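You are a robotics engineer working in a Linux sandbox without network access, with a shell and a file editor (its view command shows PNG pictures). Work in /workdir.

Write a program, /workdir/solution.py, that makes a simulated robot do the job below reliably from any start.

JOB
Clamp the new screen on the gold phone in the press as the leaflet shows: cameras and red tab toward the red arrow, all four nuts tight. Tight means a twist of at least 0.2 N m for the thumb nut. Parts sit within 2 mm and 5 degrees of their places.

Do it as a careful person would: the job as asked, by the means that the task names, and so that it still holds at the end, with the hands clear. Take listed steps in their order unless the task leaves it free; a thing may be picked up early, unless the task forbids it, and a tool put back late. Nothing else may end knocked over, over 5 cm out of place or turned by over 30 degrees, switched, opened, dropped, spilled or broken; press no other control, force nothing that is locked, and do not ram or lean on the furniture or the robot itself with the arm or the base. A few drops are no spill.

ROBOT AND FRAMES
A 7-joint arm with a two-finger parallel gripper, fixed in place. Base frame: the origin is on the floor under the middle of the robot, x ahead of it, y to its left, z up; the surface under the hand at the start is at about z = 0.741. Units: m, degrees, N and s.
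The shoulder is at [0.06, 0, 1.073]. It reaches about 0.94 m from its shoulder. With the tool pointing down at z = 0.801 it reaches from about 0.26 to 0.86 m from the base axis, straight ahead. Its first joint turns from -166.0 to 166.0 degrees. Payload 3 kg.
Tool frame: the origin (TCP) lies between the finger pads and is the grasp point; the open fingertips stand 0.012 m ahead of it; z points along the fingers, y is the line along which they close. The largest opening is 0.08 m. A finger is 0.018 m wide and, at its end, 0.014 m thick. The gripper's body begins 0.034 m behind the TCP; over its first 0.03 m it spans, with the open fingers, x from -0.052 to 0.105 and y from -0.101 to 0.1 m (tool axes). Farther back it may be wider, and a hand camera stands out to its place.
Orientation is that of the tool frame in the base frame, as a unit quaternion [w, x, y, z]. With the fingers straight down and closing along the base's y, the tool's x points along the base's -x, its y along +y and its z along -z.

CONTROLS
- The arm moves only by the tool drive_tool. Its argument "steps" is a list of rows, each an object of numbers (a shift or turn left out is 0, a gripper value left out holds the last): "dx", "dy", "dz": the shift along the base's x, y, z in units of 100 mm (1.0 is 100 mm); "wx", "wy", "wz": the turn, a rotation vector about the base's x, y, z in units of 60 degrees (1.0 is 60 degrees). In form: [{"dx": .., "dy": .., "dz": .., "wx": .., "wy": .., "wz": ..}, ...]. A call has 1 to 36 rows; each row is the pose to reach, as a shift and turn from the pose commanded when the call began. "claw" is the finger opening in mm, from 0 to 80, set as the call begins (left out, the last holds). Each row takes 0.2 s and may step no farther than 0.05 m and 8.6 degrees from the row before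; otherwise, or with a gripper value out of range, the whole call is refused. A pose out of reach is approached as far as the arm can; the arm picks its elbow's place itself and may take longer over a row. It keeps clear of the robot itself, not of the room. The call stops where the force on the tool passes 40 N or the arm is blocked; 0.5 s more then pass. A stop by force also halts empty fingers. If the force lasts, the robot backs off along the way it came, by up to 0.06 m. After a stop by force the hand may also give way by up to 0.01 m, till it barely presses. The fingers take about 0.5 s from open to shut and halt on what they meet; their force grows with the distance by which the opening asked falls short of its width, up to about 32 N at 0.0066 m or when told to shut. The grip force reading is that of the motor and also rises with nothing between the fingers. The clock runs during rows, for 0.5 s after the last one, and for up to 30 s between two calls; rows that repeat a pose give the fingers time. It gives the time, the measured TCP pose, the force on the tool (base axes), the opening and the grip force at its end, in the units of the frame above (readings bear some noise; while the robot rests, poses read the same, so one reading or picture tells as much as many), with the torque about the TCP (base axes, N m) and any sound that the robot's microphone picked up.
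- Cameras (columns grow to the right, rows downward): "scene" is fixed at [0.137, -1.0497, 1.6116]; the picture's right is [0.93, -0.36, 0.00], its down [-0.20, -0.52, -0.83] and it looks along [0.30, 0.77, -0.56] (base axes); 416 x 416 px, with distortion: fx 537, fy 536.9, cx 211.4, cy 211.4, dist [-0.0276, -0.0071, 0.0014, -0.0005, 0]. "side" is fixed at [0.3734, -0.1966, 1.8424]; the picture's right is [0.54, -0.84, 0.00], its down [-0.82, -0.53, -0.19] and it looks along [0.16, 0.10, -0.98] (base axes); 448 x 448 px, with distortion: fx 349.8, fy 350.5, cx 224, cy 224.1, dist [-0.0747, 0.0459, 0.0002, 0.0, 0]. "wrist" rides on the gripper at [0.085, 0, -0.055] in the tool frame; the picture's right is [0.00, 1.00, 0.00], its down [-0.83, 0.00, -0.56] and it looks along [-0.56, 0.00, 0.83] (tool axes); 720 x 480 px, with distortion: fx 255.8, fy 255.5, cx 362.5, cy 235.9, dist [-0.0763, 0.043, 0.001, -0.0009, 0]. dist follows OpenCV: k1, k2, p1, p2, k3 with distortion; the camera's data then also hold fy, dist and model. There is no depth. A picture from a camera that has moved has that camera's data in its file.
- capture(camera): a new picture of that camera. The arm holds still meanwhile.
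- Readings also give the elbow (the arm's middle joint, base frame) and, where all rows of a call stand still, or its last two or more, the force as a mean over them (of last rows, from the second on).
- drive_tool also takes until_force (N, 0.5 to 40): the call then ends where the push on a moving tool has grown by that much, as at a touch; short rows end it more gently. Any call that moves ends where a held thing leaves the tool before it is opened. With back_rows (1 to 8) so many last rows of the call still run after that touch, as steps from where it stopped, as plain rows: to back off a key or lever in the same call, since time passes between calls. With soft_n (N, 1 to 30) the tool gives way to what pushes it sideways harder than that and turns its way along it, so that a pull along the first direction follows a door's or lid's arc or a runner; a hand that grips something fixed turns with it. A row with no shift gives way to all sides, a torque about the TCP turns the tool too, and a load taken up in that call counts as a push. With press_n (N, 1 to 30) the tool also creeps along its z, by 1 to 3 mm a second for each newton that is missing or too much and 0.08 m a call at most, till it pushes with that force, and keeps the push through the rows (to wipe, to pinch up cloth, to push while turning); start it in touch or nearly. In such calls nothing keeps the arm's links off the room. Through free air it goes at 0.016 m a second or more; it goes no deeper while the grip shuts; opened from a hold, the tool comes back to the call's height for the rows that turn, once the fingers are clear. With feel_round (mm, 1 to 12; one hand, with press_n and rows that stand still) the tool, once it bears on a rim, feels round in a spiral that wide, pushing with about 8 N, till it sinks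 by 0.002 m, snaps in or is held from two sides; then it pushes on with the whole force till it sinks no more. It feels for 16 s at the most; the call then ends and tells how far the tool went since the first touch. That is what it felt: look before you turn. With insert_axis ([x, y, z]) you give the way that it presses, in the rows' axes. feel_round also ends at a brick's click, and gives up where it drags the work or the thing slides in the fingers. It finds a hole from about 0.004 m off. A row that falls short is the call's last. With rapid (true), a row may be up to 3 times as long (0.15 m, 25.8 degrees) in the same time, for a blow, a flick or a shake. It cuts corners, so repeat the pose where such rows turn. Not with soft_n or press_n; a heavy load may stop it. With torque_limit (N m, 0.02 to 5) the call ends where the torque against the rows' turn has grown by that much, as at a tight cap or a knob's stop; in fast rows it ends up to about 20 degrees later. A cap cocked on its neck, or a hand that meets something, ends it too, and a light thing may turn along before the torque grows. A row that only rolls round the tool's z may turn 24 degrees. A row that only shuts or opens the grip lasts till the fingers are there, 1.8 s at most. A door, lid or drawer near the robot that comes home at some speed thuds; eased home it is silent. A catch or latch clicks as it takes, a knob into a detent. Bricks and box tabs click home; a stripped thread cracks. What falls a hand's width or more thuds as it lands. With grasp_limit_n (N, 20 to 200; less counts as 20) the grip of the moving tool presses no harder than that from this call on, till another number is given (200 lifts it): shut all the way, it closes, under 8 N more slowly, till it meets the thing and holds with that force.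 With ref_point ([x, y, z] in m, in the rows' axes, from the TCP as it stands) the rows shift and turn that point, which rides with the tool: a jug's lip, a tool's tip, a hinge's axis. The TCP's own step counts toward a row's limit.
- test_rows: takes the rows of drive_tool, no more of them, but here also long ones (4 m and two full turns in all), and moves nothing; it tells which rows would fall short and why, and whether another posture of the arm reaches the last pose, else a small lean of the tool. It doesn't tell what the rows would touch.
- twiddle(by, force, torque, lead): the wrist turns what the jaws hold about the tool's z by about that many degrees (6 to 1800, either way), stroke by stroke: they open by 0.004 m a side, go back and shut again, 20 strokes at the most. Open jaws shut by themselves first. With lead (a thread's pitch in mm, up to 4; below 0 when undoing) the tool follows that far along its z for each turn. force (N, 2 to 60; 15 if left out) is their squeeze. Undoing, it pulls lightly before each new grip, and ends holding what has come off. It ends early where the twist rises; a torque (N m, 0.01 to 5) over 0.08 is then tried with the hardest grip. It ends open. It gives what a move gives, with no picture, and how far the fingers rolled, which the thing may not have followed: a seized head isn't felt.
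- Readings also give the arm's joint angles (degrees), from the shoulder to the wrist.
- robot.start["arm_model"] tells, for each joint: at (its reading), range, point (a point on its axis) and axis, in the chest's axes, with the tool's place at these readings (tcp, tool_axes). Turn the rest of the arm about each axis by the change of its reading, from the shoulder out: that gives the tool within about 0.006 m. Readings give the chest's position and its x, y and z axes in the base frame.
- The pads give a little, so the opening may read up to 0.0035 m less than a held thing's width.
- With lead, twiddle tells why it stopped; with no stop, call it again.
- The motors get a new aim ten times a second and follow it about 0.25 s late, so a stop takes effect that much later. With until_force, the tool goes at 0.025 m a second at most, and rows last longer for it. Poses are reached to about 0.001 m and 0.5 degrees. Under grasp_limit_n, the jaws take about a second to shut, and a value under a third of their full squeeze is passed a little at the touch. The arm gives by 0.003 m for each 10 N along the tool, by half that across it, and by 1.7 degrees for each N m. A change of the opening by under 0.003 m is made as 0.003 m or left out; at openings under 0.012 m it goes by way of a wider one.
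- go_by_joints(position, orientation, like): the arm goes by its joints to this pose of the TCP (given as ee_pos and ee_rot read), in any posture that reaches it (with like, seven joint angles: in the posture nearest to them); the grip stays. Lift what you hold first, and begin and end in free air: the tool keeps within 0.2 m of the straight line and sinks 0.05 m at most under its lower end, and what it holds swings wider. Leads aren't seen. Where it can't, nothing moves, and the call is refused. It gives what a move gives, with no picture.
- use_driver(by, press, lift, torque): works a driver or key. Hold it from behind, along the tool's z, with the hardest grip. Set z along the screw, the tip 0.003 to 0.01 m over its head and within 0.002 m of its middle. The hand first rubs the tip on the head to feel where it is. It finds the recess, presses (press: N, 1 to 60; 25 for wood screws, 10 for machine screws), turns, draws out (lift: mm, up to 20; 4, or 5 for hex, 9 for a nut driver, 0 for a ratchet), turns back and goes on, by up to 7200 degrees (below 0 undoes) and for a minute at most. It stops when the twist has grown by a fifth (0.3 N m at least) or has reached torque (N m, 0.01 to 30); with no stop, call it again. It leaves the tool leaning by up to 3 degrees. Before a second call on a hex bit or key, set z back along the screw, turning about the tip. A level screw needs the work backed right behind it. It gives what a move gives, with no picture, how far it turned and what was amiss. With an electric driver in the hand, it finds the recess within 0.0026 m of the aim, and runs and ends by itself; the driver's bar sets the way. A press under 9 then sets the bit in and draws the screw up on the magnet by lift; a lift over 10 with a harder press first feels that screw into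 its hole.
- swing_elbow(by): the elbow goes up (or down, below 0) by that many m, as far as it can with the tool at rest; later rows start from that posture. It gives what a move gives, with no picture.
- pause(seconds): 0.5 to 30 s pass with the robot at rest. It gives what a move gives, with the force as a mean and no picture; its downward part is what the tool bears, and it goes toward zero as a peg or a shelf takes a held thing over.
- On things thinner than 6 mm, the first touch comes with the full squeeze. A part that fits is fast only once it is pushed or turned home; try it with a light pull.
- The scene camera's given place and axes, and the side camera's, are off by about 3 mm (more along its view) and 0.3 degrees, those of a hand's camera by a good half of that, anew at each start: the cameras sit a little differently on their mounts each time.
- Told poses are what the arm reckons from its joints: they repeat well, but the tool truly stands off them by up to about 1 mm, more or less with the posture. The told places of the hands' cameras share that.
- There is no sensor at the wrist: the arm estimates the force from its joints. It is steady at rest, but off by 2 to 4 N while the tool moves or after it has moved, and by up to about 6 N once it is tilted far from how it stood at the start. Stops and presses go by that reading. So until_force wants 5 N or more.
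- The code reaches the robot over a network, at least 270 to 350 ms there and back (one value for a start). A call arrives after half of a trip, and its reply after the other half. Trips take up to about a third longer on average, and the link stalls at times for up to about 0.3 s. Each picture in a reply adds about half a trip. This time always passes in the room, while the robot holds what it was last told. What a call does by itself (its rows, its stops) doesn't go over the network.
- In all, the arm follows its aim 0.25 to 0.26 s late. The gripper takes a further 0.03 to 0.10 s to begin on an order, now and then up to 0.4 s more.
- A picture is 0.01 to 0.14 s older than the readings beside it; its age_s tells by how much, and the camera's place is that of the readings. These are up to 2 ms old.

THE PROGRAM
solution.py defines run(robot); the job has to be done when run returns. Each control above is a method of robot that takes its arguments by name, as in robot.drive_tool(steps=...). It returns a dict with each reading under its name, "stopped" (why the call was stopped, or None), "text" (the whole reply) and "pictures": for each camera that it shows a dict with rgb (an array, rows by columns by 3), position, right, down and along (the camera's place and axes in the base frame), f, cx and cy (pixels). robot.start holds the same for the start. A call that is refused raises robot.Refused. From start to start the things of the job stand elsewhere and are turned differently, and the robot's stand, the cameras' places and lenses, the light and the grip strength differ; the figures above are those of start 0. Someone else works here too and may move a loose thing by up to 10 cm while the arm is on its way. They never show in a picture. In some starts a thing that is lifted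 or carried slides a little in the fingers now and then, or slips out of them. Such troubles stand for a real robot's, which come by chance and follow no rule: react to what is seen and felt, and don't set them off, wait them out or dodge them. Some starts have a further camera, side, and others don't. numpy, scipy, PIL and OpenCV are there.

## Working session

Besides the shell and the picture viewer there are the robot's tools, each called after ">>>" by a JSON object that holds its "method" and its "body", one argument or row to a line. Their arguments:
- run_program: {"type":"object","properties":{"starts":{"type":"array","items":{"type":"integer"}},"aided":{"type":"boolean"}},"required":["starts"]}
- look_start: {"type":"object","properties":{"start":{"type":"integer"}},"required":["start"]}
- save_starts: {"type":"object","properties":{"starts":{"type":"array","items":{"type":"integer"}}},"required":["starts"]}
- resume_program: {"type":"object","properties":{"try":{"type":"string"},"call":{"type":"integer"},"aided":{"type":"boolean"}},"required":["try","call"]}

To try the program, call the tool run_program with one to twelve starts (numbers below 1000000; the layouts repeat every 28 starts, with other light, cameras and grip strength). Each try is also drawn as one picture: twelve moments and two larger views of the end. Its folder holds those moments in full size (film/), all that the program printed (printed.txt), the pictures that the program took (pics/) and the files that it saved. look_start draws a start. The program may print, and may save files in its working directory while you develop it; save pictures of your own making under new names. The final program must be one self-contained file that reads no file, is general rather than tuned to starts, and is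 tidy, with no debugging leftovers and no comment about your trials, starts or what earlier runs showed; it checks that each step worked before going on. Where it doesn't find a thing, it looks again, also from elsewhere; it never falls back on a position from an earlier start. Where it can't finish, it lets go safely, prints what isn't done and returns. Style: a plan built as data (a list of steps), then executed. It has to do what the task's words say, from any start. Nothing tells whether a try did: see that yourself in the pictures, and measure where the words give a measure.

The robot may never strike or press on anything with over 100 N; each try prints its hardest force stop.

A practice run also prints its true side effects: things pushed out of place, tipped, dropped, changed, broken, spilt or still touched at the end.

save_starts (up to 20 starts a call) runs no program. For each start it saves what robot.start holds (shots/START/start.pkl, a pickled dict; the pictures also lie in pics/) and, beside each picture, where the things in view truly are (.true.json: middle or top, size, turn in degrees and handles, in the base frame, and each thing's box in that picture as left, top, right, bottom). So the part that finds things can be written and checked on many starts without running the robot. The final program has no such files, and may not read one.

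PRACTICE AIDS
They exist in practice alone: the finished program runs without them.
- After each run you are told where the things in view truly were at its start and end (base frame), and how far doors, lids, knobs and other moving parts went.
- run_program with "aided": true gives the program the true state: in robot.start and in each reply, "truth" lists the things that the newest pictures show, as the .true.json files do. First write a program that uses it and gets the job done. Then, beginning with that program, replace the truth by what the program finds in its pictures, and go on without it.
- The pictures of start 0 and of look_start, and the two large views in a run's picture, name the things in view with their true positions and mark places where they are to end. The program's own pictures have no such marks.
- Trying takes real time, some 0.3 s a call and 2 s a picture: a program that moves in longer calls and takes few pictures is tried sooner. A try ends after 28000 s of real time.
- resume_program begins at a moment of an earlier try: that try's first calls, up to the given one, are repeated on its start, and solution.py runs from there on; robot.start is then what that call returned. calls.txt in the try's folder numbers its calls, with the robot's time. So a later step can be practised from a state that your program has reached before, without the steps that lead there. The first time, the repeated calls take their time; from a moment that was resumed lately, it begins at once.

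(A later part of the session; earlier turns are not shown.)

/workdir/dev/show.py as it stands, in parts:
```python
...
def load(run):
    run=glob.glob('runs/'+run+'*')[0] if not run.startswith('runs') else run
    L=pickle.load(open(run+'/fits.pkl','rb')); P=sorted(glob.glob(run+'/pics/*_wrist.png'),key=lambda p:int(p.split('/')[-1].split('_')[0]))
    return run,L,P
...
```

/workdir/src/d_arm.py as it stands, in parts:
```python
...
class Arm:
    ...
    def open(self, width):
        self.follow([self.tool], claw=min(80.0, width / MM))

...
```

>>> {"method": "run_program", "body": {
  "starts": [113,114,115,116,117,118,119,120,125,126],
  "aided": true
}}

```text
start 113: the program ran to its end; ended at 1391 s after 731 calls; force stops 0; side effects: none; picture: runs/029_start113/film.png
truly, at the start (base frame, m): press base middle [0.66, 0.084, 0.78], turned -82.0 degrees; phone mould middle [0.734, 0.387, 0.755], turned 84.0 degrees; opened gold phone middle [0.462, 0.23, 0.76], turned -59.0 degrees; new screen middle [0.633, 0.346, 0.757], turned -78.0 degrees; pressure pad middle [0.528, -0.124, 0.747], turned -62.0 degrees; pressure plate middle [0.711, -0.141, 0.755], turned -96.0 degrees; rubber buffer middle [0.487, 0.088, 0.75], turned 161.0 degrees; rubber buffer middle [0.537, 0.059, 0.75], turned 76.0 degrees; rubber buffer middle [0.579, 0.219, 0.75], turned 98.0 degrees; rubber buffer middle [0.491, -0.03, 0.75], turned 94.0 degrees; thumb nut middle [0.371, 0.067, 0.747], turned -37.0 degrees; thumb nut middle [0.464, 0.04, 0.749], turned -32.0 degrees; thumb nut middle [0.517, -0.251, 0.749], turned -176.0 degrees; thumb nut middle [0.383, -0.006, 0.747], turned -51.0 degrees; green phone middle [0.56, -0.485, 0.81], turned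 -90.0 degrees; red phone middle [0.612, -0.485, 0.81], turned -90.0 degrees
truly, at the end (base frame, m): press base middle [0.658, 0.083, 0.78], turned -81.0 degrees; phone mould middle [0.658, 0.082, 0.77], turned 99.0 degrees; opened gold phone middle [0.658, 0.083, 0.77], turned -81.0 degrees; new screen middle [0.658, 0.082, 0.776], turned -81.0 degrees; pressure pad middle [0.658, 0.083, 0.782], turned -81.0 degrees; pressure plate middle [0.658, 0.083, 0.8], turned -81.0 degrees; rubber buffer middle [0.711, 0.035, 0.803], turned 170.0 degrees; rubber buffer middle [0.693, 0.145, 0.803], turned 115.0 degrees; rubber buffer middle [0.623, 0.02, 0.803], turned 4.0 degrees; rubber buffer middle [0.605, 0.131, 0.803], turned 106.0 degrees; thumb nut middle [0.711, 0.034, 0.819], turned 19.0 degrees; thumb nut middle [0.623, 0.02, 0.819], turned 18.0 degrees; thumb nut middle [0.693, 0.145, 0.819], turned -109.0 degrees; thumb nut middle [0.605, 0.131, 0.819], turned 22.0 degrees; leaflet middle [0.895, 0.107, 0.873], turned -89.0 degrees; phone rest middle [0.462, 0.231, 0.749], turned -58.0 degrees
Bias touch [1.3 0.1] z 75.5 slid [0.5 0.  0. ] t1
Bias tug 1 [-0.5 -0.3] z 75.5 slid [-0.9 -0.   0.8] t0
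Bias touch [-0.6 -0.1] z 76.5 slid [ 0.4  0.  -0. ] t0
Bias tug 1 [-1.3 -0. ] z 75.9 slid [ 0.4  0.  -0. ] t0
Bias touch [-0.  -0.4] z 75.7 slid [0.5 0.  0. ] t0
Bias tug 1 [-0.   0.3] z 75.0 slid [0.5 0.  0. ] t0
Bias touch [-0.3  0.4] z 75.9 slid [-0.1 -0.   1.1] t0
Bias tug 1 [ 0.5 -0.5] z 75.5 slid [-0. -0.  1.] t1
The screen is clamped on the phone, and all four nuts are tight. | last: == #729 t1388 cpu55 take the hand away 00000110111011111111 grip 38.6

start 114: the program ran to its end; ended at 1455 s after 727 calls; force stops 0; side effects: none; picture: runs/029_start114/film.png
truly, at the start (base frame, m): press base middle [0.753, 0.027, 0.78], turned -88.0 degrees; phone mould middle [0.807, 0.244, 0.755], turned -76.0 degrees; opened gold phone middle [0.597, 0.24, 0.76], turned -54.0 degrees; new screen middle [0.713, 0.243, 0.757], turned -90.0 degrees; pressure pad middle [0.51, -0.284, 0.745], turned -75.0 degrees; pressure plate middle [0.773, -0.331, 0.755], turned -165.0 degrees; rubber buffer middle [0.556, 0.073, 0.748], turned 36.0 degrees; rubber buffer middle [0.614, -0.068, 0.75], turned 128.0 degrees; rubber buffer middle [0.708, -0.215, 0.75], turned 102.0 degrees; rubber buffer middle [0.708, -0.15, 0.75], turned -5.0 degrees; thumb nut middle [0.649, -0.314, 0.749], turned -155.0 degrees; thumb nut middle [0.802, -0.176, 0.749], turned 52.0 degrees; thumb nut middle [0.628, 0.012, 0.749], turned 175.0 degrees; thumb nut middle [0.563, -0.024, 0.749], turned 77.0 degrees
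truly, at the end (base frame, m): press base middle [0.752, 0.027, 0.78], turned -88.0 degrees; phone mould middle [0.752, 0.026, 0.77], turned -87.0 degrees; opened gold phone middle [0.752, 0.026, 0.77], turned -87.0 degrees; new screen middle [0.752, 0.026, 0.776], turned -88.0 degrees; pressure pad middle [0.752, 0.026, 0.782], turned 92.0 degrees; pressure plate middle [0.752, 0.027, 0.8], turned -87.0 degrees; rubber buffer middle [0.799, -0.027, 0.803], turned 31.0 degrees; rubber buffer middle [0.709, -0.031, 0.803], turned 147.0 degrees; rubber buffer middle [0.704, 0.081, 0.803], turned 119.0 degrees; rubber buffer middle [0.794, 0.085, 0.803], turned 7.0 degrees; thumb nut middle [0.799, -0.027, 0.819], turned -103.0 degrees; thumb nut middle [0.705, 0.081, 0.819], turned 172.0 degrees; thumb nut middle [0.794, 0.085, 0.819], turned -174.0 degrees; thumb nut middle [0.709, -0.031, 0.819], turned -144.0 degrees; leaflet middle [0.995, 0.01, 0.873], turned -91.0 degrees; screen rest middle [0.713, 0.243, 0.749], turned -90.0 degrees
Bias touch [0.1 0.5] z 75.9 slid [0.8 0.  0.1] t0
Bias tug 1 [ 0.  -0.2] z 75.3 slid [ 0.6 -0.   0.3] t0
Bias touch [-0.3 -0.1] z 75.9 slid [0.7 0.  0. ] t0
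Bias tug 1 [-0.5  0.2] z 75.5 slid [0.8 0.  0. ] t0
Bias touch [-0.1 -0.2] z 75.7 slid [-0.3  0.   0. ] t1
Bias tug 1 [-0.5  0.5] z 75.4 slid [-0.5  0.   0. ] t1
Bias touch [-0.   0.2] z 75.9 slid [-0.3 -0.   0. ] t0
Bias tug 1 [ 0.6 -0.1] z 75.5 slid [-0.5 -0.  -0. ] t0
The screen is clamped on the phone, and all four nuts are tight. | last: == #725 t1451 cpu65 take the hand away 00000110111011111111 grip 31.7

start 115: the program ran to its end; ended at 1489 s after 788 calls; force stops 0; side effects: none; picture: runs/029_start115/film.png
truly, at the start (base frame, m): press base middle [0.673, 0.065, 0.78], turned -90.0 degrees; phone mould middle [0.717, 0.28, 0.755], turned -92.0 degrees; opened gold phone middle [0.48, 0.292, 0.76], turned -115.0 degrees; new screen middle [0.595, 0.274, 0.757], turned -90.0 degrees; pressure pad middle [0.587, -0.195, 0.747], turned -67.0 degrees; pressure plate middle [0.716, -0.171, 0.755], turned -89.0 degrees; rubber buffer middle [0.766, 0.069, 0.75], turned 55.0 degrees; rubber buffer middle [0.569, 0.037, 0.75], turned 1.0 degrees; rubber buffer middle [0.454, -0.08, 0.748], turned -113.0 degrees; rubber buffer middle [0.486, 0.17, 0.75], turned 66.0 degrees; thumb nut middle [0.418, -0.203, 0.747], turned -42.0 degrees; thumb nut middle [0.504, 0.004, 0.749], turned -173.0 degrees; thumb nut middle [0.567, 0.135, 0.749], turned 162.0 degrees; thumb nut middle [0.597, -0.07, 0.749], turned -168.0 degrees
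truly, at the end (base frame, m): press base middle [0.672, 0.064, 0.78], turned -90.0 degrees; phone mould middle [0.673, 0.064, 0.77], turned -90.0 degrees; opened gold phone middle [0.673, 0.064, 0.77], turned -90.0 degrees; new screen middle [0.673, 0.064, 0.776], turned -90.0 degrees; pressure pad middle [0.673, 0.064, 0.782], turned -89.0 degrees; pressure plate middle [0.673, 0.064, 0.8], turned -90.0 degrees; rubber buffer middle [0.717, 0.12, 0.803], turned 100.0 degrees; rubber buffer middle [0.628, 0.008, 0.803], turned 43.0 degrees; rubber buffer middle [0.627, 0.12, 0.803], turned -66.0 degrees; rubber buffer middle [0.718, 0.008, 0.803], turned 47.0 degrees; thumb nut middle [0.627, 0.12, 0.819], turned 57.0 degrees; thumb nut middle [0.718, 0.008, 0.819], turned -122.0 degrees; thumb nut middle [0.717, 0.12, 0.819], turned 142.0 degrees; thumb nut middle [0.628, 0.008, 0.819], turned 121.0 degrees; leaflet middle [0.892, 0.065, 0.873], turned -90.0 degrees; screen rest middle [0.595, 0.274, 0.749], turned -90.0 degrees
Bias touch [ 0.7 -0. ] z 75.4 slid [0.5 0.  0. ] t0
Bias tug 1 [ 0.2 -0.2] z 75.1 slid [ 0.4 -0.   0. ] t0
Trouble with the step 'screw a nut onto post 2': the arm was stopped (stopped in row 5: the held thing left the tool; the commanded pose is now the me
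Trouble with the step 'screw a nut onto post 2': the arm was stopped (stopped in row 4: the held thing left the tool; the commanded pose is now the me
Bias touch [ 0.8 -0.2] z 75.4 slid [1.1 0.  0. ] t0
Bias tug 1 [0.6 0.2] z 74.7 slid [1.2 0.  0. ] t1
Bias touch [-0.1 -0.1] z 75.9 slid [0.1 0.  0. ] t0
Bias tug 1 [-0.7  0.3] z 75.5 slid [0. 0. 0.] t0
Tipped nut [576.5, -16.7, 755.5] y-8.4 t177.6 last -46
Bias touch [-0.   0.2] z 75.5 slid [-0. -0.  0.] t0
Bias tug 1 [-0.  -0.1] z 75.2 slid [ 1.3 -0.   0. ] t0
The screen is clamped on the phone, and all four nuts are tight. | last: == #786 t1486 cpu65 take the hand away 00000000010011111111 grip 30.7

start 116: the program ran to its end; ended at 3205 s after 1555 calls; force stops 0; side effects: press nut is still touched; picture: runs/029_start116/film.png
truly, at the start (base frame, m): press base middle [0.694, 0.161, 0.78], turned 102.0 degrees; phone mould middle [0.767, 0.405, 0.755], turned 72.0 degrees; opened gold phone middle [0.482, 0.348, 0.758], turned -73.0 degrees; new screen middle [0.622, 0.408, 0.757], turned -65.0 degrees; pressure pad middle [0.483, -0.179, 0.746], turned -62.0 degrees; pressure plate middle [0.74, -0.037, 0.755], turned -81.0 degrees; rubber buffer middle [0.566, 0.205, 0.75], turned 10.0 degrees; rubber buffer middle [0.533, 0.12, 0.75], turned 145.0 degrees; rubber buffer middle [0.444, -0.047, 0.748], turned 103.0 degrees; rubber buffer middle [0.582, 0.098, 0.75], turned -48.0 degrees; thumb nut middle [0.742, -0.149, 0.749], turned 18.0 degrees; thumb nut middle [0.364, -0.037, 0.747], turned 11.0 degrees; thumb nut middle [0.574, 0.0, 0.749], turned 60.0 degrees; thumb nut middle [0.471, 0.034, 0.747], turned -31.0 degrees
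truly, at the end (base frame, m): press base middle [0.693, 0.162, 0.78], turned 104.0 degrees; phone mould middle [0.693, 0.161, 0.77], turned 104.0 degrees; opened gold phone middle [0.693, 0.162, 0.77], turned 104.0 degrees; new screen middle [0.693, 0.161, 0.776], turned 104.0 degrees; pressure pad middle [0.694, 0.161, 0.782], turned 103.0 degrees; pressure plate middle [0.693, 0.162, 0.8], turned -76.0 degrees; rubber buffer middle [0.723, 0.226, 0.803], turned -86.0 degrees; rubber buffer middle [0.75, 0.118, 0.803], turned 155.0 degrees; rubber buffer middle [0.636, 0.205, 0.803], turned 143.0 degrees; rubber buffer middle [0.662, 0.097, 0.803], turned -31.0 degrees; thumb nut middle [0.75, 0.118, 0.819], turned 124.0 degrees; thumb nut middle [0.663, 0.097, 0.819], turned 53.0 degrees; thumb nut middle [0.636, 0.205, 0.819], turned 114.0 degrees; thumb nut middle [0.724, 0.227, 0.819], turned 66.0 degrees; screen rest middle [0.622, 0.408, 0.749], turned -65.0 degrees; phone rest middle [0.482, 0.348, 0.747], turned -73.0 degrees
Trouble with the step 'lay the phone in the mould, cameras toward the arrow': the arm was stopped (stopped in row 4: the held thing left the tool; the
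Bias touch [-0.7  0.2] z 76.1 slid [-0.5 -0.1 -0. ] t0
Bias tug 1 [-0.2  0.2] z 75.6 slid [-0.2 -0.  -0. ] t0
Trouble with the step 'screw a nut onto post 2': the arm does not reach a pose.
Bias touch [-1.1  0.3] z 76.3 slid [-1.1 -0.  -0. ] t0
Bias tug 1 [-0.3 -0.3] z 75.8 slid [-1.1 -0.  -0. ] t0
Trouble with the step 'screw a nut onto post 3': the arm does not reach a pose.
Bias touch [-0.8  0.3] z 76.0 slid [-0.6 -0.   0. ] t0
Bias tug 1 [ 0.7 -0.1] z 75.3 slid [-0.6 -0.   0. ] t0
Trouble with the step 'screw a nut onto post 4': the arm was stopped (stopped in row 3: the held thing left the tool; the commanded pose is now the me
Trouble with the step 'tighten the four nuts crosswise': the nuts do not become tight.
Traceback (most recent call last):
SystemError: time cap | last: == #1260 t2576 cpu109 tighten the four nuts crosswise 00000000010000001110001111101010110010111001001100010010111111011010001011100100 grip 21.9

start 117: the program ran to its end; ended at 1370 s after 695 calls; force stops 0; side effects: none; picture: runs/029_start117/film.png
truly, at the start (base frame, m): press base middle [0.669, 0.11, 0.78], turned 180.0 degrees; phone mould middle [0.728, 0.326, 0.755], turned -71.0 degrees; opened gold phone middle [0.518, 0.221, 0.76], turned -87.0 degrees; new screen middle [0.62, 0.311, 0.757], turned -89.0 degrees; pressure pad middle [0.497, -0.152, 0.747], turned -108.0 degrees; pressure plate middle [0.701, -0.158, 0.755], turned -94.0 degrees; rubber buffer middle [0.536, 0.072, 0.75], turned -149.0 degrees; rubber buffer middle [0.703, -0.053, 0.75], turned -169.0 degrees; rubber buffer middle [0.609, -0.086, 0.75], turned -14.0 degrees; rubber buffer middle [0.476, 0.011, 0.75], turned -121.0 degrees; thumb nut middle [0.569, -0.003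, 0.749], turned 59.0 degrees; thumb nut middle [0.451, 0.115, 0.747], turned 149.0 degrees; thumb nut middle [0.694, 0.0, 0.749], turned -154.0 degrees; thumb nut middle [0.738, -0.31, 0.749], turned 68.0 degrees; screen rest middle [0.62, 0.311, 0.749], turned -89.0 degrees
truly, at the end (base frame, m): press base middle [0.668, 0.111, 0.78], turned 180.0 degrees; phone mould middle [0.668, 0.111, 0.77], turned 180.0 degrees; opened gold phone middle [0.668, 0.111, 0.771], turned 180.0 degrees; new screen middle [0.668, 0.111, 0.776], turned 180.0 degrees; pressure pad middle [0.668, 0.111, 0.782], turned 180.0 degrees; pressure plate middle [0.668, 0.111, 0.8], turned 180.0 degrees; rubber buffer middle [0.612, 0.156, 0.803], turned -121.0 degrees; rubber buffer middle [0.723, 0.066, 0.803], turned -163.0 degrees; rubber buffer middle [0.611, 0.066, 0.803], turned -13.0 degrees; rubber buffer middle [0.724, 0.155, 0.803], turned -101.0 degrees; thumb nut middle [0.723, 0.065, 0.819], turned 178.0 degrees; thumb nut middle [0.611, 0.066, 0.819], turned -31.0 degrees; thumb nut middle [0.612, 0.156, 0.819], turned 84.0 degrees; thumb nut middle [0.724, 0.155, 0.819], turned 134.0 degrees; phone rest middle [0.518, 0.221, 0.749], turned -87.0 degrees; screen rest middle [0.62, 0.311, 0.749], turned -89.0 degrees
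Bias touch [0.5 0.6] z 75.5 slid [ 0.1 -0.   0. ] t0
Bias tug 1 [ 0.3 -0.3] z 75.2 slid [0. 0. 0.] t0
Bias touch [ 0.3 -0.2] z 75.5 slid [ 0.2 -0.   0. ] t0
Bias tug 1 [-0.3  0.1] z 75.4 slid [ 0.2 -0.   0. ] t0
Bias touch [-0.   0.2] z 75.8 slid [-0.  0.  0.] t0
Bias tug 1 [-0.2 -0.6] z 75.6 slid [-0.2  0.   0. ] t0
Bias touch [-2.7 -0.6] z 77.5 slid [-1.4  0.1  1. ] t0
Bias tug 1 [ 0.5 -0.3] z 75.4 slid [2.1 0.1 0. ] t0
The screen is clamped on the phone, and all four nuts are tight. | last: == #693 t1366 cpu60 take the hand away 00000100110011111111 grip 42.6

start 118: the program ran to its end; ended at 1464 s after 741 calls; force stops 0; side effects: none; picture: runs/029_start118/film.png
truly, at the start (base frame, m): press base middle [0.588, 0.566, 0.78], turned -46.0 degrees; phone mould middle [0.442, 0.707, 0.755], turned 135.0 degrees; opened gold phone middle [0.284, 0.595, 0.76], turned -42.0 degrees; new screen middle [0.31, 0.686, 0.757], turned -39.0 degrees; pressure pad middle [0.552, 0.326, 0.747], turned -45.0 degrees; pressure plate middle [0.73, 0.402, 0.755], turned -40.0 degrees; rubber buffer middle [0.504, 0.48, 0.75], turned 30.0 degrees; rubber buffer middle [0.301, 0.488, 0.748], turned -96.0 degrees; rubber buffer middle [0.365, 0.548, 0.75], turned -57.0 degrees; rubber buffer middle [0.224, 0.526, 0.748], turned 22.0 degrees; thumb nut middle [0.34, 0.383, 0.747], turned 74.0 degrees; thumb nut middle [0.439, 0.559, 0.749], turned 130.0 degrees; thumb nut middle [0.597, 0.181, 0.747], turned -147.0 degrees; thumb nut middle [0.5, 0.287, 0.747], turned 168.0 degrees
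truly, at the end (base frame, m): press base middle [0.561, 0.536, 0.78], turned -48.0 degrees; phone mould middle [0.562, 0.536, 0.77], turned 132.0 degrees; opened gold phone middle [0.562, 0.536, 0.77], turned -47.0 degrees; new screen middle [0.561, 0.537, 0.776], turned -48.0 degrees; pressure pad middle [0.562, 0.536, 0.782], turned -47.0 degrees; pressure plate middle [0.561, 0.536, 0.8], turned -47.0 degrees; rubber buffer middle [0.566, 0.465, 0.803], turned 37.0 degrees; rubber buffer middle [0.49, 0.547, 0.803], turned -109.0 degrees; rubber buffer middle [0.556, 0.608, 0.803], turned -61.0 degrees; rubber buffer middle [0.632, 0.526, 0.803], turned 12.0 degrees; thumb nut middle [0.557, 0.608, 0.819], turned 124.0 degrees; thumb nut middle [0.566, 0.464, 0.819], turned 109.0 degrees; thumb nut middle [0.49, 0.547, 0.819], turned -40.0 degrees; thumb nut middle [0.632, 0.525, 0.819], turned -141.0 degrees; leaflet middle [0.662, 0.747, 0.873], turned -46.0 degrees; phone rest middle [0.284, 0.595, 0.749], turned -42.0 degrees
Bias touch [-0.8  0.2] z 76.6 slid [-0.1 -0.  -0. ] t0
Bias tug 1 [-1.1 -0.4] z 75.7 slid [-0.3 -0.  -0. ] t0
Bias touch [-0.3  0.2] z 76.2 slid [-0.4 -0.  -0. ] t0
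Bias tug 1 [-0.3  0.2] z 75.4 slid [-0.4  0.  -0. ] t0
Bias touch [0.  0.1] z 75.6 slid [-0.4 -0.   0. ] t1
Bias tug 1 [-0.3  0.1] z 75.1 slid [-0.4  0.   0. ] t0
Bias touch [-0.2  0.3] z 76.0 slid [ 0.1 -0.   0. ] t0
Bias tug 1 [-0.3 -0.3] z 75.5 slid [ 0.1 -0.   0. ] t0
The screen is clamped on the phone, and all four nuts are tight. | last: == #739 t1460 cpu82 take the hand away 0000001011111111 grip 34.7

start 119: the program ran to its end; ended at 1344 s after 691 calls; force stops 0; side effects: none; picture: runs/029_start119/film.png
truly, at the start (base frame, m): press base middle [0.69, 0.224, 0.78], turned 149.0 degrees; phone mould middle [0.757, 0.434, 0.755], turned -99.0 degrees; opened gold phone middle [0.469, 0.392, 0.758], turned -60.0 degrees; new screen middle [0.613, 0.421, 0.757], turned -92.0 degrees; pressure pad middle [0.63, -0.014, 0.747], turned -72.0 degrees; pressure plate middle [0.763, -0.005, 0.755], turned -90.0 degrees; rubber buffer middle [0.533, 0.118, 0.75], turned 127.0 degrees; rubber buffer middle [0.733, 0.095, 0.75], turned -101.0 degrees; rubber buffer middle [0.584, 0.082, 0.75], turned -130.0 degrees; rubber buffer middle [0.496, -0.043, 0.748], turned 125.0 degrees; thumb nut middle [0.434, 0.249, 0.747], turned -11.0 degrees; thumb nut middle [0.728, -0.133, 0.749], turned -172.0 degrees; thumb nut middle [0.533, -0.154, 0.749], turned 83.0 degrees; thumb nut middle [0.453, 0.168, 0.747], turned -171.0 degrees; phone rest middle [0.469, 0.392, 0.747], turned -60.0 degrees
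truly, at the end (base frame, m): press base middle [0.69, 0.223, 0.78], turned 150.0 degrees; phone mould middle [0.69, 0.223, 0.77], turned -30.0 degrees; opened gold phone middle [0.69, 0.224, 0.77], turned 150.0 degrees; new screen middle [0.69, 0.223, 0.776], turned 150.0 degrees; pressure pad middle [0.69, 0.224, 0.782], turned -30.0 degrees; pressure plate middle [0.69, 0.223, 0.8], turned -30.0 degrees; rubber buffer middle [0.716, 0.157, 0.803], turned 131.0 degrees; rubber buffer middle [0.664, 0.29, 0.803], turned -110.0 degrees; rubber buffer middle [0.761, 0.234, 0.803], turned -121.0 degrees; rubber buffer middle [0.619, 0.212, 0.803], turned 143.0 degrees; thumb nut middle [0.761, 0.234, 0.819], turned 67.0 degrees; thumb nut middle [0.619, 0.212, 0.819], turned 98.0 degrees; thumb nut middle [0.716, 0.156, 0.819], turned 108.0 degrees; thumb nut middle [0.664, 0.29, 0.819], turned 90.0 degrees; screen rest middle [0.613, 0.421, 0.749], turned -92.0 degrees; phone rest middle [0.469, 0.392, 0.747], turned -60.0 degrees
Bias touch [-0.6  0.1] z 76.5 slid [0.1 0.  0. ] t0
Bias tug 1 [-0.3 -0.2] z 76.3 slid [0.7 0.1 1.1] t0
Bias touch [ 0.5 -0.1] z 75.7 slid [-0.1  0.   0. ] t0
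Bias tug 1 [1.  0.1] z 75.5 slid [-0.1  0.1  0. ] t1
Bias touch [-0.3  0.1] z 76.1 slid [-0.5  0.1 -0. ] t0
Bias tug 1 [ 0.5 -0.3] z 75.8 slid [-0.4  0.1  0. ] t0
Bias touch [0.3 0.1] z 76.8 slid [0.3 0.1 0.7] t6
Bias tug 1 [ 0.5 -0.3] z 77.0 slid [2.  0.1 0. ] t0
The screen is clamped on the phone, and all four nuts are tight. | last: == #689 t1340 cpu64 take the hand away 00100111101111111111 grip 40.8

start 120: the program ran to its end; ended at 1661 s after 795 calls; force stops 0; side effects: none; picture: runs/029_start120/film.png
truly, at the start (base frame, m): press base middle [0.699, 0.187, 0.78], turned 139.0 degrees; phone mould middle [0.77, 0.443, 0.755], turned 74.0 degrees; opened gold phone middle [0.546, 0.394, 0.76], turned -109.0 degrees; new screen middle [0.647, 0.388, 0.757], turned -90.0 degrees; pressure pad middle [0.592, -0.032, 0.747], turned 1.0 degrees; pressure plate middle [0.763, -0.049, 0.755], turned -92.0 degrees; rubber buffer middle [0.532, 0.281, 0.75], turned 69.0 degrees; rubber buffer middle [0.488, 0.275, 0.748], turned -51.0 degrees; rubber buffer middle [0.42, 0.14, 0.748], turned 74.0 degrees; rubber buffer middle [0.492, 0.032, 0.748], turned -54.0 degrees; thumb nut middle [0.646, -0.146, 0.749], turned 0.0 degrees; thumb nut middle [0.491, -0.056, 0.747], turned 121.0 degrees; thumb nut middle [0.602, -0.223, 0.747], turned -110.0 degrees; thumb nut middle [0.568, -0.15, 0.749], turned 19.0 degrees
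truly, at the end (base frame, m): press base middle [0.699, 0.188, 0.78], turned 139.0 degrees; phone mould middle [0.699, 0.188, 0.77], turned 139.0 degrees; opened gold phone middle [0.699, 0.188, 0.771], turned 139.0 degrees; new screen middle [0.699, 0.188, 0.776], turned 139.0 degrees; pressure pad middle [0.699, 0.188, 0.782], turned 140.0 degrees; pressure plate middle [0.698, 0.188, 0.8], turned -41.0 degrees; rubber buffer middle [0.686, 0.259, 0.803], turned 46.0 degrees; rubber buffer middle [0.711, 0.117, 0.803], turned -38.0 degrees; rubber buffer middle [0.627, 0.191, 0.803], turned 66.0 degrees; rubber buffer middle [0.77, 0.185, 0.803], turned -39.0 degrees; thumb nut middle [0.686, 0.258, 0.819], turned 86.0 degrees; thumb nut middle [0.627, 0.19, 0.819], turned -164.0 degrees; thumb nut middle [0.77, 0.185, 0.819], turned 0.0 degrees; thumb nut middle [0.712, 0.117, 0.819], turned 123.0 degrees; screen rest middle [0.647, 0.388, 0.749], turned -90.0 degrees; phone rest middle [0.546, 0.394, 0.749], turned -109.0 degrees
Trouble with the step 'lay the pad on the screen': the pad does not sit in its place.
Bias touch [-0.  -0.1] z 75.9 slid [-0.4 -0.  -0. ] t0
Bias tug 1 [ 1.3 -0.2] z 75.2 slid [-0.2 -0.   0. ] t0
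Bias touch [-0.1 -0. ] z 76.1 slid [-0.2  0.1  0.7] t6
Bias tug 1 [0.1 0.1] z 75.7 slid [-0.3  0.1  0.9] t0
Bias touch [ 1.2 -0.1] z 75.3 slid [1.2 0.  0. ] t0
Bias tug 1 [ 2.3 -0.1] z 74.3 slid [1.3 0.  0. ] t1
Trouble with the step 'screw a nut onto post 4': the nut is not in the fingers.
Bias touch [-0.1 -0.4] z 76.1 slid [-1.2 -0.   0.7] t1
Bias tug 1 [ 1.4 -0.1] z 74.9 slid [ 2.1 -0.   0. ] t0
The screen is clamped on the phone, and all four nuts are tight. | last: == #793 t1657 cpu137 take the hand away 10000000000111111111 grip 40.0

start 125: the program ran to its end; ended at 1423 s after 705 calls; force stops 0; side effects: none; picture: runs/029_start125/film.png
truly, at the start (base frame, m): press base middle [0.691, 0.085, 0.78], turned 173.0 degrees; phone mould middle [0.743, 0.267, 0.755], turned -89.0 degrees; opened gold phone middle [0.562, 0.284, 0.76], turned -94.0 degrees; new screen middle [0.662, 0.262, 0.757], turned -89.0 degrees; pressure pad middle [0.582, -0.243, 0.747], turned 105.0 degrees; pressure plate middle [0.756, -0.265, 0.755], turned 78.0 degrees; rubber buffer middle [0.445, 0.147, 0.748], turned -119.0 degrees; rubber buffer middle [0.751, -0.051, 0.75], turned -97.0 degrees; rubber buffer middle [0.575, 0.186, 0.75], turned -27.0 degrees; rubber buffer middle [0.463, 0.014, 0.748], turned -11.0 degrees; thumb nut middle [0.475, 0.102, 0.747], turned -170.0 degrees; thumb nut middle [0.661, -0.095, 0.749], turned 8.0 degrees; thumb nut middle [0.592, -0.043, 0.749], turned -37.0 degrees; thumb nut middle [0.594, -0.107, 0.749], turned 25.0 degrees; screen rest middle [0.662, 0.262, 0.749], turned -89.0 degrees
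truly, at the end (base frame, m): press base middle [0.691, 0.085, 0.78], turned 173.0 degrees; phone mould middle [0.691, 0.084, 0.77], turned 173.0 degrees; opened gold phone middle [0.691, 0.084, 0.771], turned 173.0 degrees; new screen middle [0.691, 0.085, 0.776], turned 173.0 degrees; pressure pad middle [0.691, 0.084, 0.782], turned -8.0 degrees; pressure plate middle [0.691, 0.085, 0.8], turned -7.0 degrees; rubber buffer middle [0.752, 0.122, 0.803], turned -148.0 degrees; rubber buffer middle [0.741, 0.033, 0.803], turned -113.0 degrees; rubber buffer middle [0.641, 0.136, 0.803], turned -76.0 degrees; rubber buffer middle [0.63, 0.047, 0.803], turned -12.0 degrees; thumb nut middle [0.741, 0.033, 0.819], turned -120.0 degrees; thumb nut middle [0.63, 0.047, 0.819], turned 75.0 degrees; thumb nut middle [0.752, 0.122, 0.819], turned 81.0 degrees; thumb nut middle [0.641, 0.136, 0.819], turned 162.0 degrees; screen rest middle [0.662, 0.262, 0.749], turned -89.0 degrees; phone rest middle [0.562, 0.284, 0.749], turned -94.0 degrees
Bias touch [-0.7  0.3] z 76.1 slid [-0.2 -0.  -0. ] t0
Bias tug 1 [-0.7 -0.4] z 75.6 slid [-0.2  0.  -0. ] t0
Bias touch [0.6 0. ] z 75.3 slid [ 0. -0.  0.] t0
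Bias tug 1 [0.6 0.2] z 74.8 slid [ 0.1 -0.   0. ] t0
Bias touch [-0.1  0. ] z 75.8 slid [0.5 0.  1.1] t1
Bias tug 1 [ 1.8 -0.2] z 74.3 slid [2.8 0.  0.1] t1
Bias touch [0.3 0.1] z 75.4 slid [ 0.2 -0.   0. ] t0
Bias tug 1 [ 0.5 -0.1] z 74.9 slid [0.5 0.  0. ] t1
The screen is clamped on the phone, and all four nuts are tight. | last: == #703 t1420 cpu63 take the hand away 00000000000111111111 grip 24.7

start 126: the program ran to its end; ended at 1350 s after 634 calls; force stops 0; side effects: none; picture: runs/029_start126/film.png
truly, at the start (base frame, m): press base middle [0.502, 0.632, 0.78], turned -49.0 degrees; phone mould middle [0.354, 0.796, 0.755], turned -42.0 degrees; opened gold phone middle [0.186, 0.682, 0.76], turned -43.0 degrees; new screen middle [0.234, 0.761, 0.757], turned -53.0 degrees; pressure pad middle [0.541, 0.333, 0.747], turned 40.0 degrees; pressure plate middle [0.646, 0.469, 0.755], turned -48.0 degrees; rubber buffer middle [0.287, 0.669, 0.75], turned -62.0 degrees; rubber buffer middle [0.378, 0.6, 0.75], turned -56.0 degrees; rubber buffer middle [0.321, 0.559, 0.75], turned 122.0 degrees; rubber buffer middle [0.376, 0.261, 0.748], turned -178.0 degrees; thumb nut middle [0.366, 0.512, 0.749], turned -124.0 degrees; thumb nut middle [0.484, 0.387, 0.749], turned -54.0 degrees; thumb nut middle [0.396, 0.373, 0.747], turned 72.0 degrees; thumb nut middle [0.25, 0.601, 0.749], turned -112.0 degrees; phone rest middle [0.186, 0.682, 0.749], turned -43.0 degrees; screen rest middle [0.234, 0.761, 0.749], turned -53.0 degrees
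truly, at the end (base frame, m): press base middle [0.514, 0.616, 0.78], turned -44.0 degrees; phone mould middle [0.354, 0.796, 0.755], turned -42.0 degrees; opened gold phone middle [0.186, 0.682, 0.76], turned -43.0 degrees; new screen middle [0.234, 0.761, 0.757], turned -53.0 degrees; pressure pad middle [0.541, 0.333, 0.747], turned 40.0 degrees; pressure plate middle [0.646, 0.469, 0.755], turned -48.0 degrees; rubber buffer middle [0.287, 0.669, 0.75], turned -62.0 degrees; rubber buffer middle [0.407, 0.609, 0.751], turned 58.0 degrees; rubber buffer middle [0.321, 0.559, 0.75], turned 122.0 degrees; rubber buffer middle [0.376, 0.261, 0.748], turned -178.0 degrees; thumb nut middle [0.366, 0.512, 0.749], turned -124.0 degrees; thumb nut middle [0.484, 0.387, 0.749], turned -54.0 degrees; thumb nut middle [0.396, 0.373, 0.747], turned 72.0 degrees; thumb nut middle [0.25, 0.601, 0.749], turned -112.0 degrees; leaflet middle [0.609, 0.803, 0.873], turned -45.0 degrees; screen rest middle [0.234, 0.761, 0.749], turned -53.0 degrees
Trouble with the step 'clear the room round the press': the arm was stopped (stopped in row 6: the held thing left the tool; the commanded pose is now
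Trouble with the step 'bring the press within reach': the base cannot be drawn within reach.
Trouble with the step 'bring the press within reach': the base cannot be drawn within reach.
Trouble with the step 'bring the press within reach': the base cannot be drawn within reach.
Trouble with the step 'bring the press within reach': the base cannot be drawn within reach.
Trouble with the step 'bring the press within reach': the base cannot be drawn within reach.
Not done: bring the press within reach; set the mould on the two pins; lay the phone in the mould, cameras toward the arrow; lay the screen on the pho | last: == #535 t1127 cpu180 bring the press within reach  grip 35.6
```

```bash
cd /workdir && grep "hard" runs/029_start116/debug.txt | cut -c5- | paste - - | head -40; grep -B8 "does not reach" runs/029_start116/debug.txt | cut -c1-170; cat dev/t21.py
```

```text
hard 0 0 j7 [-128, -67, -67, 32, 32, 33]	hard 1 0 j7 [-126, -64, -64, 36, 36, 36]
hard 2 0 j7 [-127, -66, -66, 33, 33, 34]	hard 3 0 j7 [-123, -60, -60, 39, 39, 39]
hard 0 0 j7 [-124, -63, -63, 35, 35, 36]	hard 1 0 j7 [-128, -65, -65, 35, 35, 36]
hard 2 0 j7 [-129, -67, -67, 31, 31, 32]	hard 3 0 j7 [-125, -62, -62, 37, 37, 37]
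hard 0 0 j7 [-129, -66, -66, 32, 32, 33]	hard 1 1 j7 [-127, -119, -119, -20, -20, -20]
hard 2 0 j7 [-127, -65, -65, 32, 32, 34]	hard 3 0 j7 [-122, -60, -60, -16, -16, -16]
hard 0 0 j7 [-124, -62, -62, 36, 36, 37]	hard 1 0 j7 [-127, -64, -64, 36, 36, 36]
hard 2 0 j7 [-129, -67, -67, 32, 32, 33]	hard 3 0 j7 [-124, -61, -61, 38, 39, 39]
hard 0 1 j7 [-127, -96, -96, 2, 2, 3]	hard 1 1 j7 [-129, -105, -105, -91, -91, -91]
hard 2 1 j7 [-128, -124, -124, -26, -26, -25]	hard 3 0 j7 [-127, -64, -65, 35, 35, 36]
hard 0 0 j7 [-130, -68, -68, 29, 30, 31]	hard 1 0 j7 [-120, -58, -58, 41, 41, 42]
hard 2 1 j7 [-121, -112, -112, -14, -13, -13]	hard 3 1 j7 [-121, -106, -107, -6, -7, -7]
hard 0 1 j7 [-123, -122, -122, -25, -25, -24]	hard 1 1 j7 [-126, -104, -104, -4, -4, -4]
hard 2 1 j7 [-126, -117, -117, -19, -19, -18]	hard 3 0 j7 [-125, -63, -62, 37, 37, 38]
hard 0 1 j7 [-128, -128, -128, -30, -30, -29]	hard 1 0 j7 [-130, -68, -68, 32, 33, 34]
hard 2 1 j7 [-120, -108, -108, -11, -10, -10]	hard 3 0 j7 [-120, -57, -57, 38, 38, 39]
hard 0 1 j7 [-123, -122, -122, -24, -24, -24]	hard 1 1 j7 [-124, -122, -122, -23, -22, -23]
hard 2 0 j7 [-126, -63, -63, 34, 34, 35]	hard 3 0 j7 [-126, -64, -64, 36, 36, 37]
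hard 0 1 j7 [-128, -127, -127, -30, -30, -28]	hard 1 0 j7 [-130, -67, -67, 32, 32, 33]
hard 2 1 j7 [-120, -101, -101, -4, -4, -3]	hard 3 1 j7 [-120, -120, -120, -21, -20, -20]
hard 0 1 j7 [-121, -121, -120, -23, -22, -22]	hard 1 0 j7 [-124, -62, -62, 38, 38, 38]
hard 2 0 j7 [-126, -63, -63, 34, 34, 36]	hard 3 1 j7 [-125, -122, -122, -24, -23, -23]
hard 0 0 j7 [-126, -64, -64, 33, 33, 34]	hard 1 0 j7 [-125, -63, -63, 36, 36, 37]
hard 2 1 j7 [-126, -116, -116, -18, -18, -17]	hard 3 1 j7 [-125, -121, -120, -22, -22, -21]
hard 0 0 j7 [-128, -64, -64, 32, 32, 34]	hard 1 0 j7 [-126, -63, -62, 36, 36, 37]
hard 2 0 j7 [-127, -65, -65, 33, 33, 34]	hard 3 1 j7 [-122, -119, -119, -20, -20, -19]
hard 0 0 j7 [-124, -62, -62, 36, 36, 37]	hard 1 0 j7 [-128, -64, -64, 35, 35, 35]
hard 2 1 j7 [-129, -113, -113, -16, -15, -14]	hard 3 0 j7 [-127, -65, -65, 36, 35, 36]
hard 0 1 j7 [-120, -120, -120, -22, -22, -21]	hard 1 1 j7 [-123, -114, -114, -15, -15, -15]
hard 2 1 j7 [-124, -112, -112, -14, -14, -13]	hard 3 1 j7 [-123, -116, -116, -16, -17, -16]
hard 0 1 j7 [-124, -124, -124, -26, -27, -26]	hard 1 1 j7 [-128, -117, -117, -18, -18, -17]
hard 2 0 j7 [-127, -66, -66, 32, 32, 33]	hard 3 1 j7 [-122, -116, -115, -16, -16, -16]
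hard 0 1 j7 [-124, -91, -91, 6, 6, 7]	hard 1 0 j7 [-126, -64, -64, 36, 36, 37]
hard 2 1 j7 [-128, -116, -116, -18, -18, -17]	hard 3 0 j7 [-128, -64, -64, 35, 35, 36]
hard 0 0 j7 [-131, -68, -69, 29, 29, 31]	hard 1 0 j7 [-121, -58, -58, 41, 41, 41]
hard 2 1 j7 [-121, -106, -106, -8, -8, -8]	hard 3 0 j7 [-121, -59, -59, 41, 41, 41]
hard 0 1 j7 [-124, -124, -124, -26, -25, -25]	hard 1 1 j7 [-126, -113, -113, -14, -14, -14]
hard 2 1 j7 [-127, -115, -115, -16, -16, -15]	hard 3 0 j7 [-126, -63, -63, 37, 37, 36]
hard 0 0 j7 [-129, -67, -67, 31, 31, 32]	hard 1 1 j7 [-126, -78, -78, 21, 21, 22]
hard 2 0 j7 [-128, -66, -66, -42, -42, -41]	hard 3 0 j7 [-126, -64, -64, 36, 36, 37]
Bias tug 1 [-0.2  0.2] z 75.6 slid [-0.2 -0.  -0. ] t0
      #294 p81 measure_nut 1.00 n84 d[-0.0, 0.1, -0.3] r[-0.0, -0.0, -0.0]
      offset 0.1 over -0.3 turn 0.0
    nut 0 74.7 [('pressure ', 0.788, 0), ('thumb nut', 0.817, 0)]
      #317 p82 measure_nut 1.00 n84 d[-0.1, -0.5, 0.4] r[0.0, -0.0, -0.0]
      offset 0.5 over 0.4 turn 0.0
    nut 0 71.1 [('pressure ', 0.788, 0), ('thumb nut', 0.813, 0)]
== #317 t568 cpu47 screw a nut onto post 2
Trouble with the step 'screw a nut onto post 2': the arm does not reach a pose.
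--
Bias tug 1 [-0.3 -0.3] z 75.8 slid [-1.1 -0.  -0. ] t0
      #375 p97 measure_nut 0.86 n72 d[0.1, -0.7, -0.2] r[0.0, 0.0, 0.0]
      offset 0.7 over -0.2 turn 0.0
    nut 1 74.8 [('pressure ', 0.788, 0), ('thumb nut', 0.817, 0), ('thumb nut', 0.813, 0)]
      #398 p98 measure_nut 0.83 n70 d[0.0, 0.1, -1.0] r[-0.0, 0.0, 0.0]
      offset 0.1 over -1.0 turn 0.0
    nut 1 69.8 [('pressure ', 0.788, 0), ('thumb nut', 0.813, 0), ('thumb nut', 0.813, 0)]
== #398 t738 cpu54 screw a nut onto post 3
Trouble with the step 'screw a nut onto post 3': the arm does not reach a pose.
import pickle,sys,numpy as np,glob
for r in sys.argv[1:]:
    L=pickle.load(open(glob.glob('runs/'+r)[0]+'/fits.pkl','rb')); H={}
    for e in L:
        if e[0]!='measure_nut' or not e[6]: continue
        T=[t for t in e[6] if t['name']=='thumb nut' and np.linalg.norm(t['centre'][:2]-e[5][:2,3])<.01]
        if not T: continue
        k=next((k for k in H if np.linalg.norm(np.array(k)-e[5][:2,3])<.03),tuple(e[5][:2,3])); H.setdefault(k,[]).append((T[0]['yaw'],T[0]['foot_top_z'][0])); last=T[0]
    print(r)
    for k,v in H.items(): print('  ',[int((a[0]-b[0]+20)%360-20) for a,b in zip(v,v[1:])],v[-1][1])
print(last)
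```

```bash
cd /workdir && grep -v "^      " runs/029_start126/debug.txt | cut -c1-200 | head -60
```

```text
== #0 t0 cpu1 find the press base
== #5 t7 cpu1 measure the base and the camera
== #15 t24 cpu2 find the leaflet
== #20 t32 cpu3 find the parts
== #32 t51 cpu14 clear the room round the press
    seen [377.3, 599.9, 739.4] y17.7 t0.0 [(0.742, 0)]
    took buffer cost 0.8 grip [0.0, 0.0, 15.5] tilt 0 twist -29 r 0.679 op 15.6
Trouble with the step 'clear the room round the press': the arm was stopped (stopped in row 6: the held thing left the tool; the commanded pose is now the measured one).
    base [502.3, 631.9, 739.4] y-49.4 t0.0 short 43.9
    missing buffer 1 views 6 flat cpu35
    missing buffer 0 views 6 fallen cpu44
    parts [('phone', '[185.7, 682.5, 754.8] y-42.5 t1.1'), ('screen', '[233.3, 760.6, 755.2] y-53.5 t0.3'), ('buffer', '[413.5, 606.0, 748.4] y136.1 t89.3')]
== #62 t111 cpu44 clear the room round the press
== #62 t111 cpu46 bring the press within reach
    base [501.0, 620.9, 739.4] y-49.8 t0.0 short 34.2
    base [500.0, 620.5, 739.4] y-49.6 t0.0 short 33.2
    base [501.5, 620.9, 739.4] y-49.0 t0.0 short 33.9
    base [502.5, 621.3, 739.4] y-48.5 t0.0 short 34.5
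    base [504.0, 621.2, 739.4] y-47.9 t0.0 short 34.8
    base [503.8, 621.2, 739.4] y-47.7 t0.0 short 34.5
    base [503.1, 621.1, 739.4] y-47.5 t0.0 short 33.9
    base [504.8, 621.6, 739.4] y-46.9 t0.0 short 34.7
Trouble with the step 'bring the press within reach': the base cannot be drawn within reach.
    base [504.7, 621.5, 739.4] y-46.9 t0.0 short 34.6
    missing buffer 1 views 6 flat cpu70
    missing buffer 0 views 6 fallen cpu83
    parts [('phone', '[186.0, 683.7, 754.1] y-42.5 t0.9'), ('screen', '[233.8, 763.0, 753.2] y-53.0 t0.5'), ('buffer', '[413.8, 606.2, 748.2] y155.1 t87.7')]
== #181 t367 cpu83 bring the press within reach
    base [506.8, 622.0, 739.4] y-46.0 t0.0 short 35.5
    base [506.6, 620.7, 739.4] y-46.5 t0.0 short 34.7
    base [507.4, 621.1, 739.4] y-45.9 t0.0 short 34.9
    base [509.1, 621.5, 739.4] y-45.5 t0.0 short 35.9
    base [508.4, 619.6, 739.4] y-46.0 t0.0 short 34.3
    base [510.2, 619.8, 739.4] y-45.5 t0.0 short 35.1
    base [509.5, 617.9, 739.4] y-45.9 t0.0 short 33.5
    base [510.7, 618.4, 739.4] y-45.4 t0.0 short 34.1
Trouble with the step 'bring the press within reach': the base cannot be drawn within reach.
    base [510.6, 618.3, 739.4] y-45.4 t0.0 short 33.9
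    missing buffer 1 views 6 flat cpu103
    missing buffer 0 views 6 fallen cpu108
    parts [('phone', '[185.4, 682.4, 755.0] y-42.4 t0.9'), ('screen', '[232.8, 761.3, 754.8] y-53.5 t0.4'), ('buffer', '[399.5, 615.2, 749.1] y159.1 t92.3')]
== #301 t632 cpu108 bring the press within reach
    base [509.4, 618.0, 739.4] y-45.1 t0.0 short 32.7
    base [510.0, 618.3, 739.4] y-44.9 t0.0 short 33.2
    base [510.2, 618.0, 739.4] y-44.8 t0.0 short 33.1
    base [510.4, 618.2, 739.4] y-44.9 t0.0 short 33.3
    base [510.5, 618.5, 739.4] y-44.7 t0.0 short 33.5
    base [510.6, 618.2, 739.4] y-44.8 t0.0 short 33.4
    base [510.5, 617.4, 739.4] y-45.2 t0.0 short 33.0
    base [511.0, 617.5, 739.4] y-45.1 t0.0 short 33.3
Trouble with the step 'bring the press within reach': the base cannot be drawn within reach.
    base [510.9, 617.3, 739.4] y-45.1 t0.0 short 33.0
    missing buffer 1 views 6 flat cpu129
    missing buffer 0 views 6 fallen cpu135
    parts [('phone', '[185.7, 682.0, 755.5] y-42.4 t0.8'), ('screen', '[233.3, 760.5, 755.3] y-53.6 t0.5'), ('plate', '[646.3, 470.3, 739.4] y132.6 t0.0'), ('buffer', '[320.8, 559.6, 739.4] y23.0 t0.0
== #421 t881 cpu135 bring the press within reach
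    base [511.5, 617.5, 739.4] y-44.8 t0.0 short 33.3
    base [511.2, 616.1, 739.4] y-45.4 t0.0 short 32.4
    base [511.3, 616.1, 739.4] y-45.2 t0.0 short 32.3
    base [513.4, 616.7, 739.4] y-44.6 t0.0 short 33.5
```

```bash
cd /workdir && python3 dev/t21.py 029_start116 029_start125 029_start113 029_start117| head -20; python3 - <<'E'
import pickle
J=pickle.load(open('/workdir/runs/029_start116/joints.pkl','rb'))
for j in J:
    if 315<=j[0]<=330 or 397<=j[0]<=410: print(j)
E
```

```text
029_start116
   [-6, 0, 179, 180, 165, 41, 10, 0, 0, 0, 0, 0, 0, 0, 0, 0, 0, 0, -1, 0, 0, 1] 0.811
   [-13, -1, 180, 180, 94, 26, 29, 18, 5, 4, 2, 4, 2, 2, 1, 1, 1, 1, 1, 1, 1] 0.811
   [-3, 0, 176, 171, 180, 40, 5, 1, 1, 0, 1, 0, 0, 0, 1, 0, 0, 0, 1, 0, 0] 0.811
   [180, 0, 180, 180, 117, 22, 20, 9, 4, 3, 2, 3, 1, 1, 2, 1, 0, 1, 1, 1, 1] 0.811
029_start125
   [-2, 0, 179, 180, 127, 40] 0.811
   [0, -1, 179, 179, 133, 11] 0.811
   [-11, 0, 179, 180, 179, 31] 0.811
   [10, 0, 180, 187, 74, 23] 0.811
029_start113
   [-3, -1, 180, 179, 144, 44] 0.811
   [3, -1, 161, 8, 0, 5] 0.811
   [3, 0, 102, 91, 23, 0] 0.811
   [1, 0, 180, 180, 140, 19] 0.811
029_start117
   [-1, 0, 180, 179, 62, -5] 0.812
   [7, 0, 184, 4, 5, 24] 0.811
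   [4, 0, 181, 180, 148, 5] 0.811
   [179, 0, 180, 179, 75, 77] 0.811
(315, 'drive_tool', 566.9, [0.6375, 0.2075, 0.8593], [6.4, 28.7, 13.8, 113.2, -10.8, 39.2, -122.7], 0.0413, 0.0)
(316, 'drive_tool', 568.1, [0.6377, 0.2077, 0.8562], [6.5, 29.0, 13.7, 113.1, -11.0, 38.9, -122.6], 0.0413, 0.0)
(318, 'drive_tool', 571.9, [0.6379, 0.2076, 0.8603], [6.4, 28.6, 13.9, 113.1, -10.8, 39.4, -122.7], 0.0413, 0.0)
(319, 'drive_tool', 578.0, [0.3073, -0.0812, 0.8599], [105.6, 84.7, -89.6, 173.8, 90.0, 84.5, -105.1], 0.0413, 0.1)
(320, 'drive_tool', 579.1, [0.3068, -0.0813, 0.8599], [105.5, 84.6, -89.7, 173.8, 89.9, 84.5, -104.8], 0.0413, 0.0)
(321, 'drive_tool', 580.1, [0.3058, -0.0813, 0.8597], [105.4, 85.3, -89.5, 173.7, 89.7, 85.3, -104.2], 0.0413, 0.1)
(322, 'drive_tool', 581.1, [0.3057, -0.0814, 0.8598], [105.4, 85.3, -89.5, 173.7, 89.7, 85.3, -104.3], 0.0413, 0.0)
(323, 'drive_tool', 582.1, [0.305, -0.0827, 0.8591], [104.6, 85.8, -89.4, 173.6, 89.8, 86.3, -104.5], 0.0413, 0.0)
(324, 'drive_tool', 583.4, [0.3048, -0.0824, 0.859], [104.7, 85.8, -89.4, 173.6, 89.8, 86.2, -104.4], 0.0554, 0.0)
(325, 'drive_tool', 585.4, [0.3045, -0.0819, 0.9423], [106.2, 83.6, -112.5, 171.9, 66.6, 87.2, -101.8], 0.0554, 0.1)
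(326, 'swing_elbow', 586.9, [0.3045, -0.0821, 0.9422], [115.7, 66.8, -121.5, 173.6, 56.2, 70.8, -93.9], 0.0554, 0.1)
(327, 'drive_tool', 590.4, [0.6747, 0.1575, 0.9019], [74.3, 62.7, -75.5, 103.4, 65.2, 70.9, -35.8], 0.0801, 0.1)
(329, 'swing_elbow', 593.2, [0.6747, 0.1569, 0.9028], [33.8, 28.1, -21.0, 107.8, 12.8, 46.3, -8.2], 0.0801, 0.0)
(330, 'drive_tool', 596.4, [0.6746, 0.158, 0.9018], [19.7, 26.6, -5.7, 107.9, 3.6, 45.7, -82.3], 0.0801, 0.0)
(397, 'drive_tool', 738.3, [0.7489, 0.1187, 0.8569], [-2.7, 42.2, 15.1, 90.3, -13.2, 49.4, -122.7], 0.0413, 0.0)
(399, 'drive_tool', 745.3, [0.3067, -0.0816, 0.8577], [-74.1, -64.8, 85.1, 173.8, 81.9, 65.7, -103.6], 0.0413, 0.2)
(400, 'drive_tool', 746.4, [0.3062, -0.0815, 0.8578], [-74.7, -76.9, 88.7, 173.7, 86.9, 77.2, -104.1], 0.0413, 0.0)
(401, 'drive_tool', 747.4, [0.305, -0.0818, 0.8575], [-74.7, -85.2, 91.0, 173.8, 90.1, 85.2, -104.4], 0.0413, 0.0)
(402, 'drive_tool', 748.4, [0.3039, -0.0822, 0.8584], [-74.7, -85.1, 90.7, 173.9, 89.9, 85.2, -104.0], 0.0413, 0.1)
(403, 'drive_tool', 749.4, [0.3041, -0.0824, 0.8584], [-74.8, -85.8, 90.9, 173.8, 90.2, 85.9, -104.1], 0.0413, 0.1)
(404, 'drive_tool', 750.6, [0.3041, -0.0825, 0.8584], [-74.8, -85.8, 90.9, 173.8, 90.2, 85.9, -104.1], 0.0554, 0.0)
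(405, 'drive_tool', 752.7, [0.304, -0.0825, 0.9419], [-73.6, -84.2, 67.8, 172.2, 66.9, 87.3, -101.8], 0.0554, 0.0)
(406, 'swing_elbow', 754.2, [0.3041, -0.0826, 0.9418], [-64.2, -67.3, 58.8, 173.8, 56.5, 70.8, -94.0], 0.0554, 0.1)
(407, 'drive_tool', 757.6, [0.674, 0.1583, 0.9024], [-105.7, -62.7, 104.4, 103.4, 65.2, 71.2, -35.7], 0.0801, 0.1)
(409, 'swing_elbow', 760.4, [0.6742, 0.158, 0.903], [-143.1, -28.7, 155.6, 107.6, 15.8, 47.0, -9.9], 0.0801, 0.1)
(410, 'drive_tool', 763.6, [0.674, 0.1581, 0.9016], [-128.3, -33.9, 139.0, 106.9, 28.5, 49.9, -98.1], 0.0801, 0.0)
```

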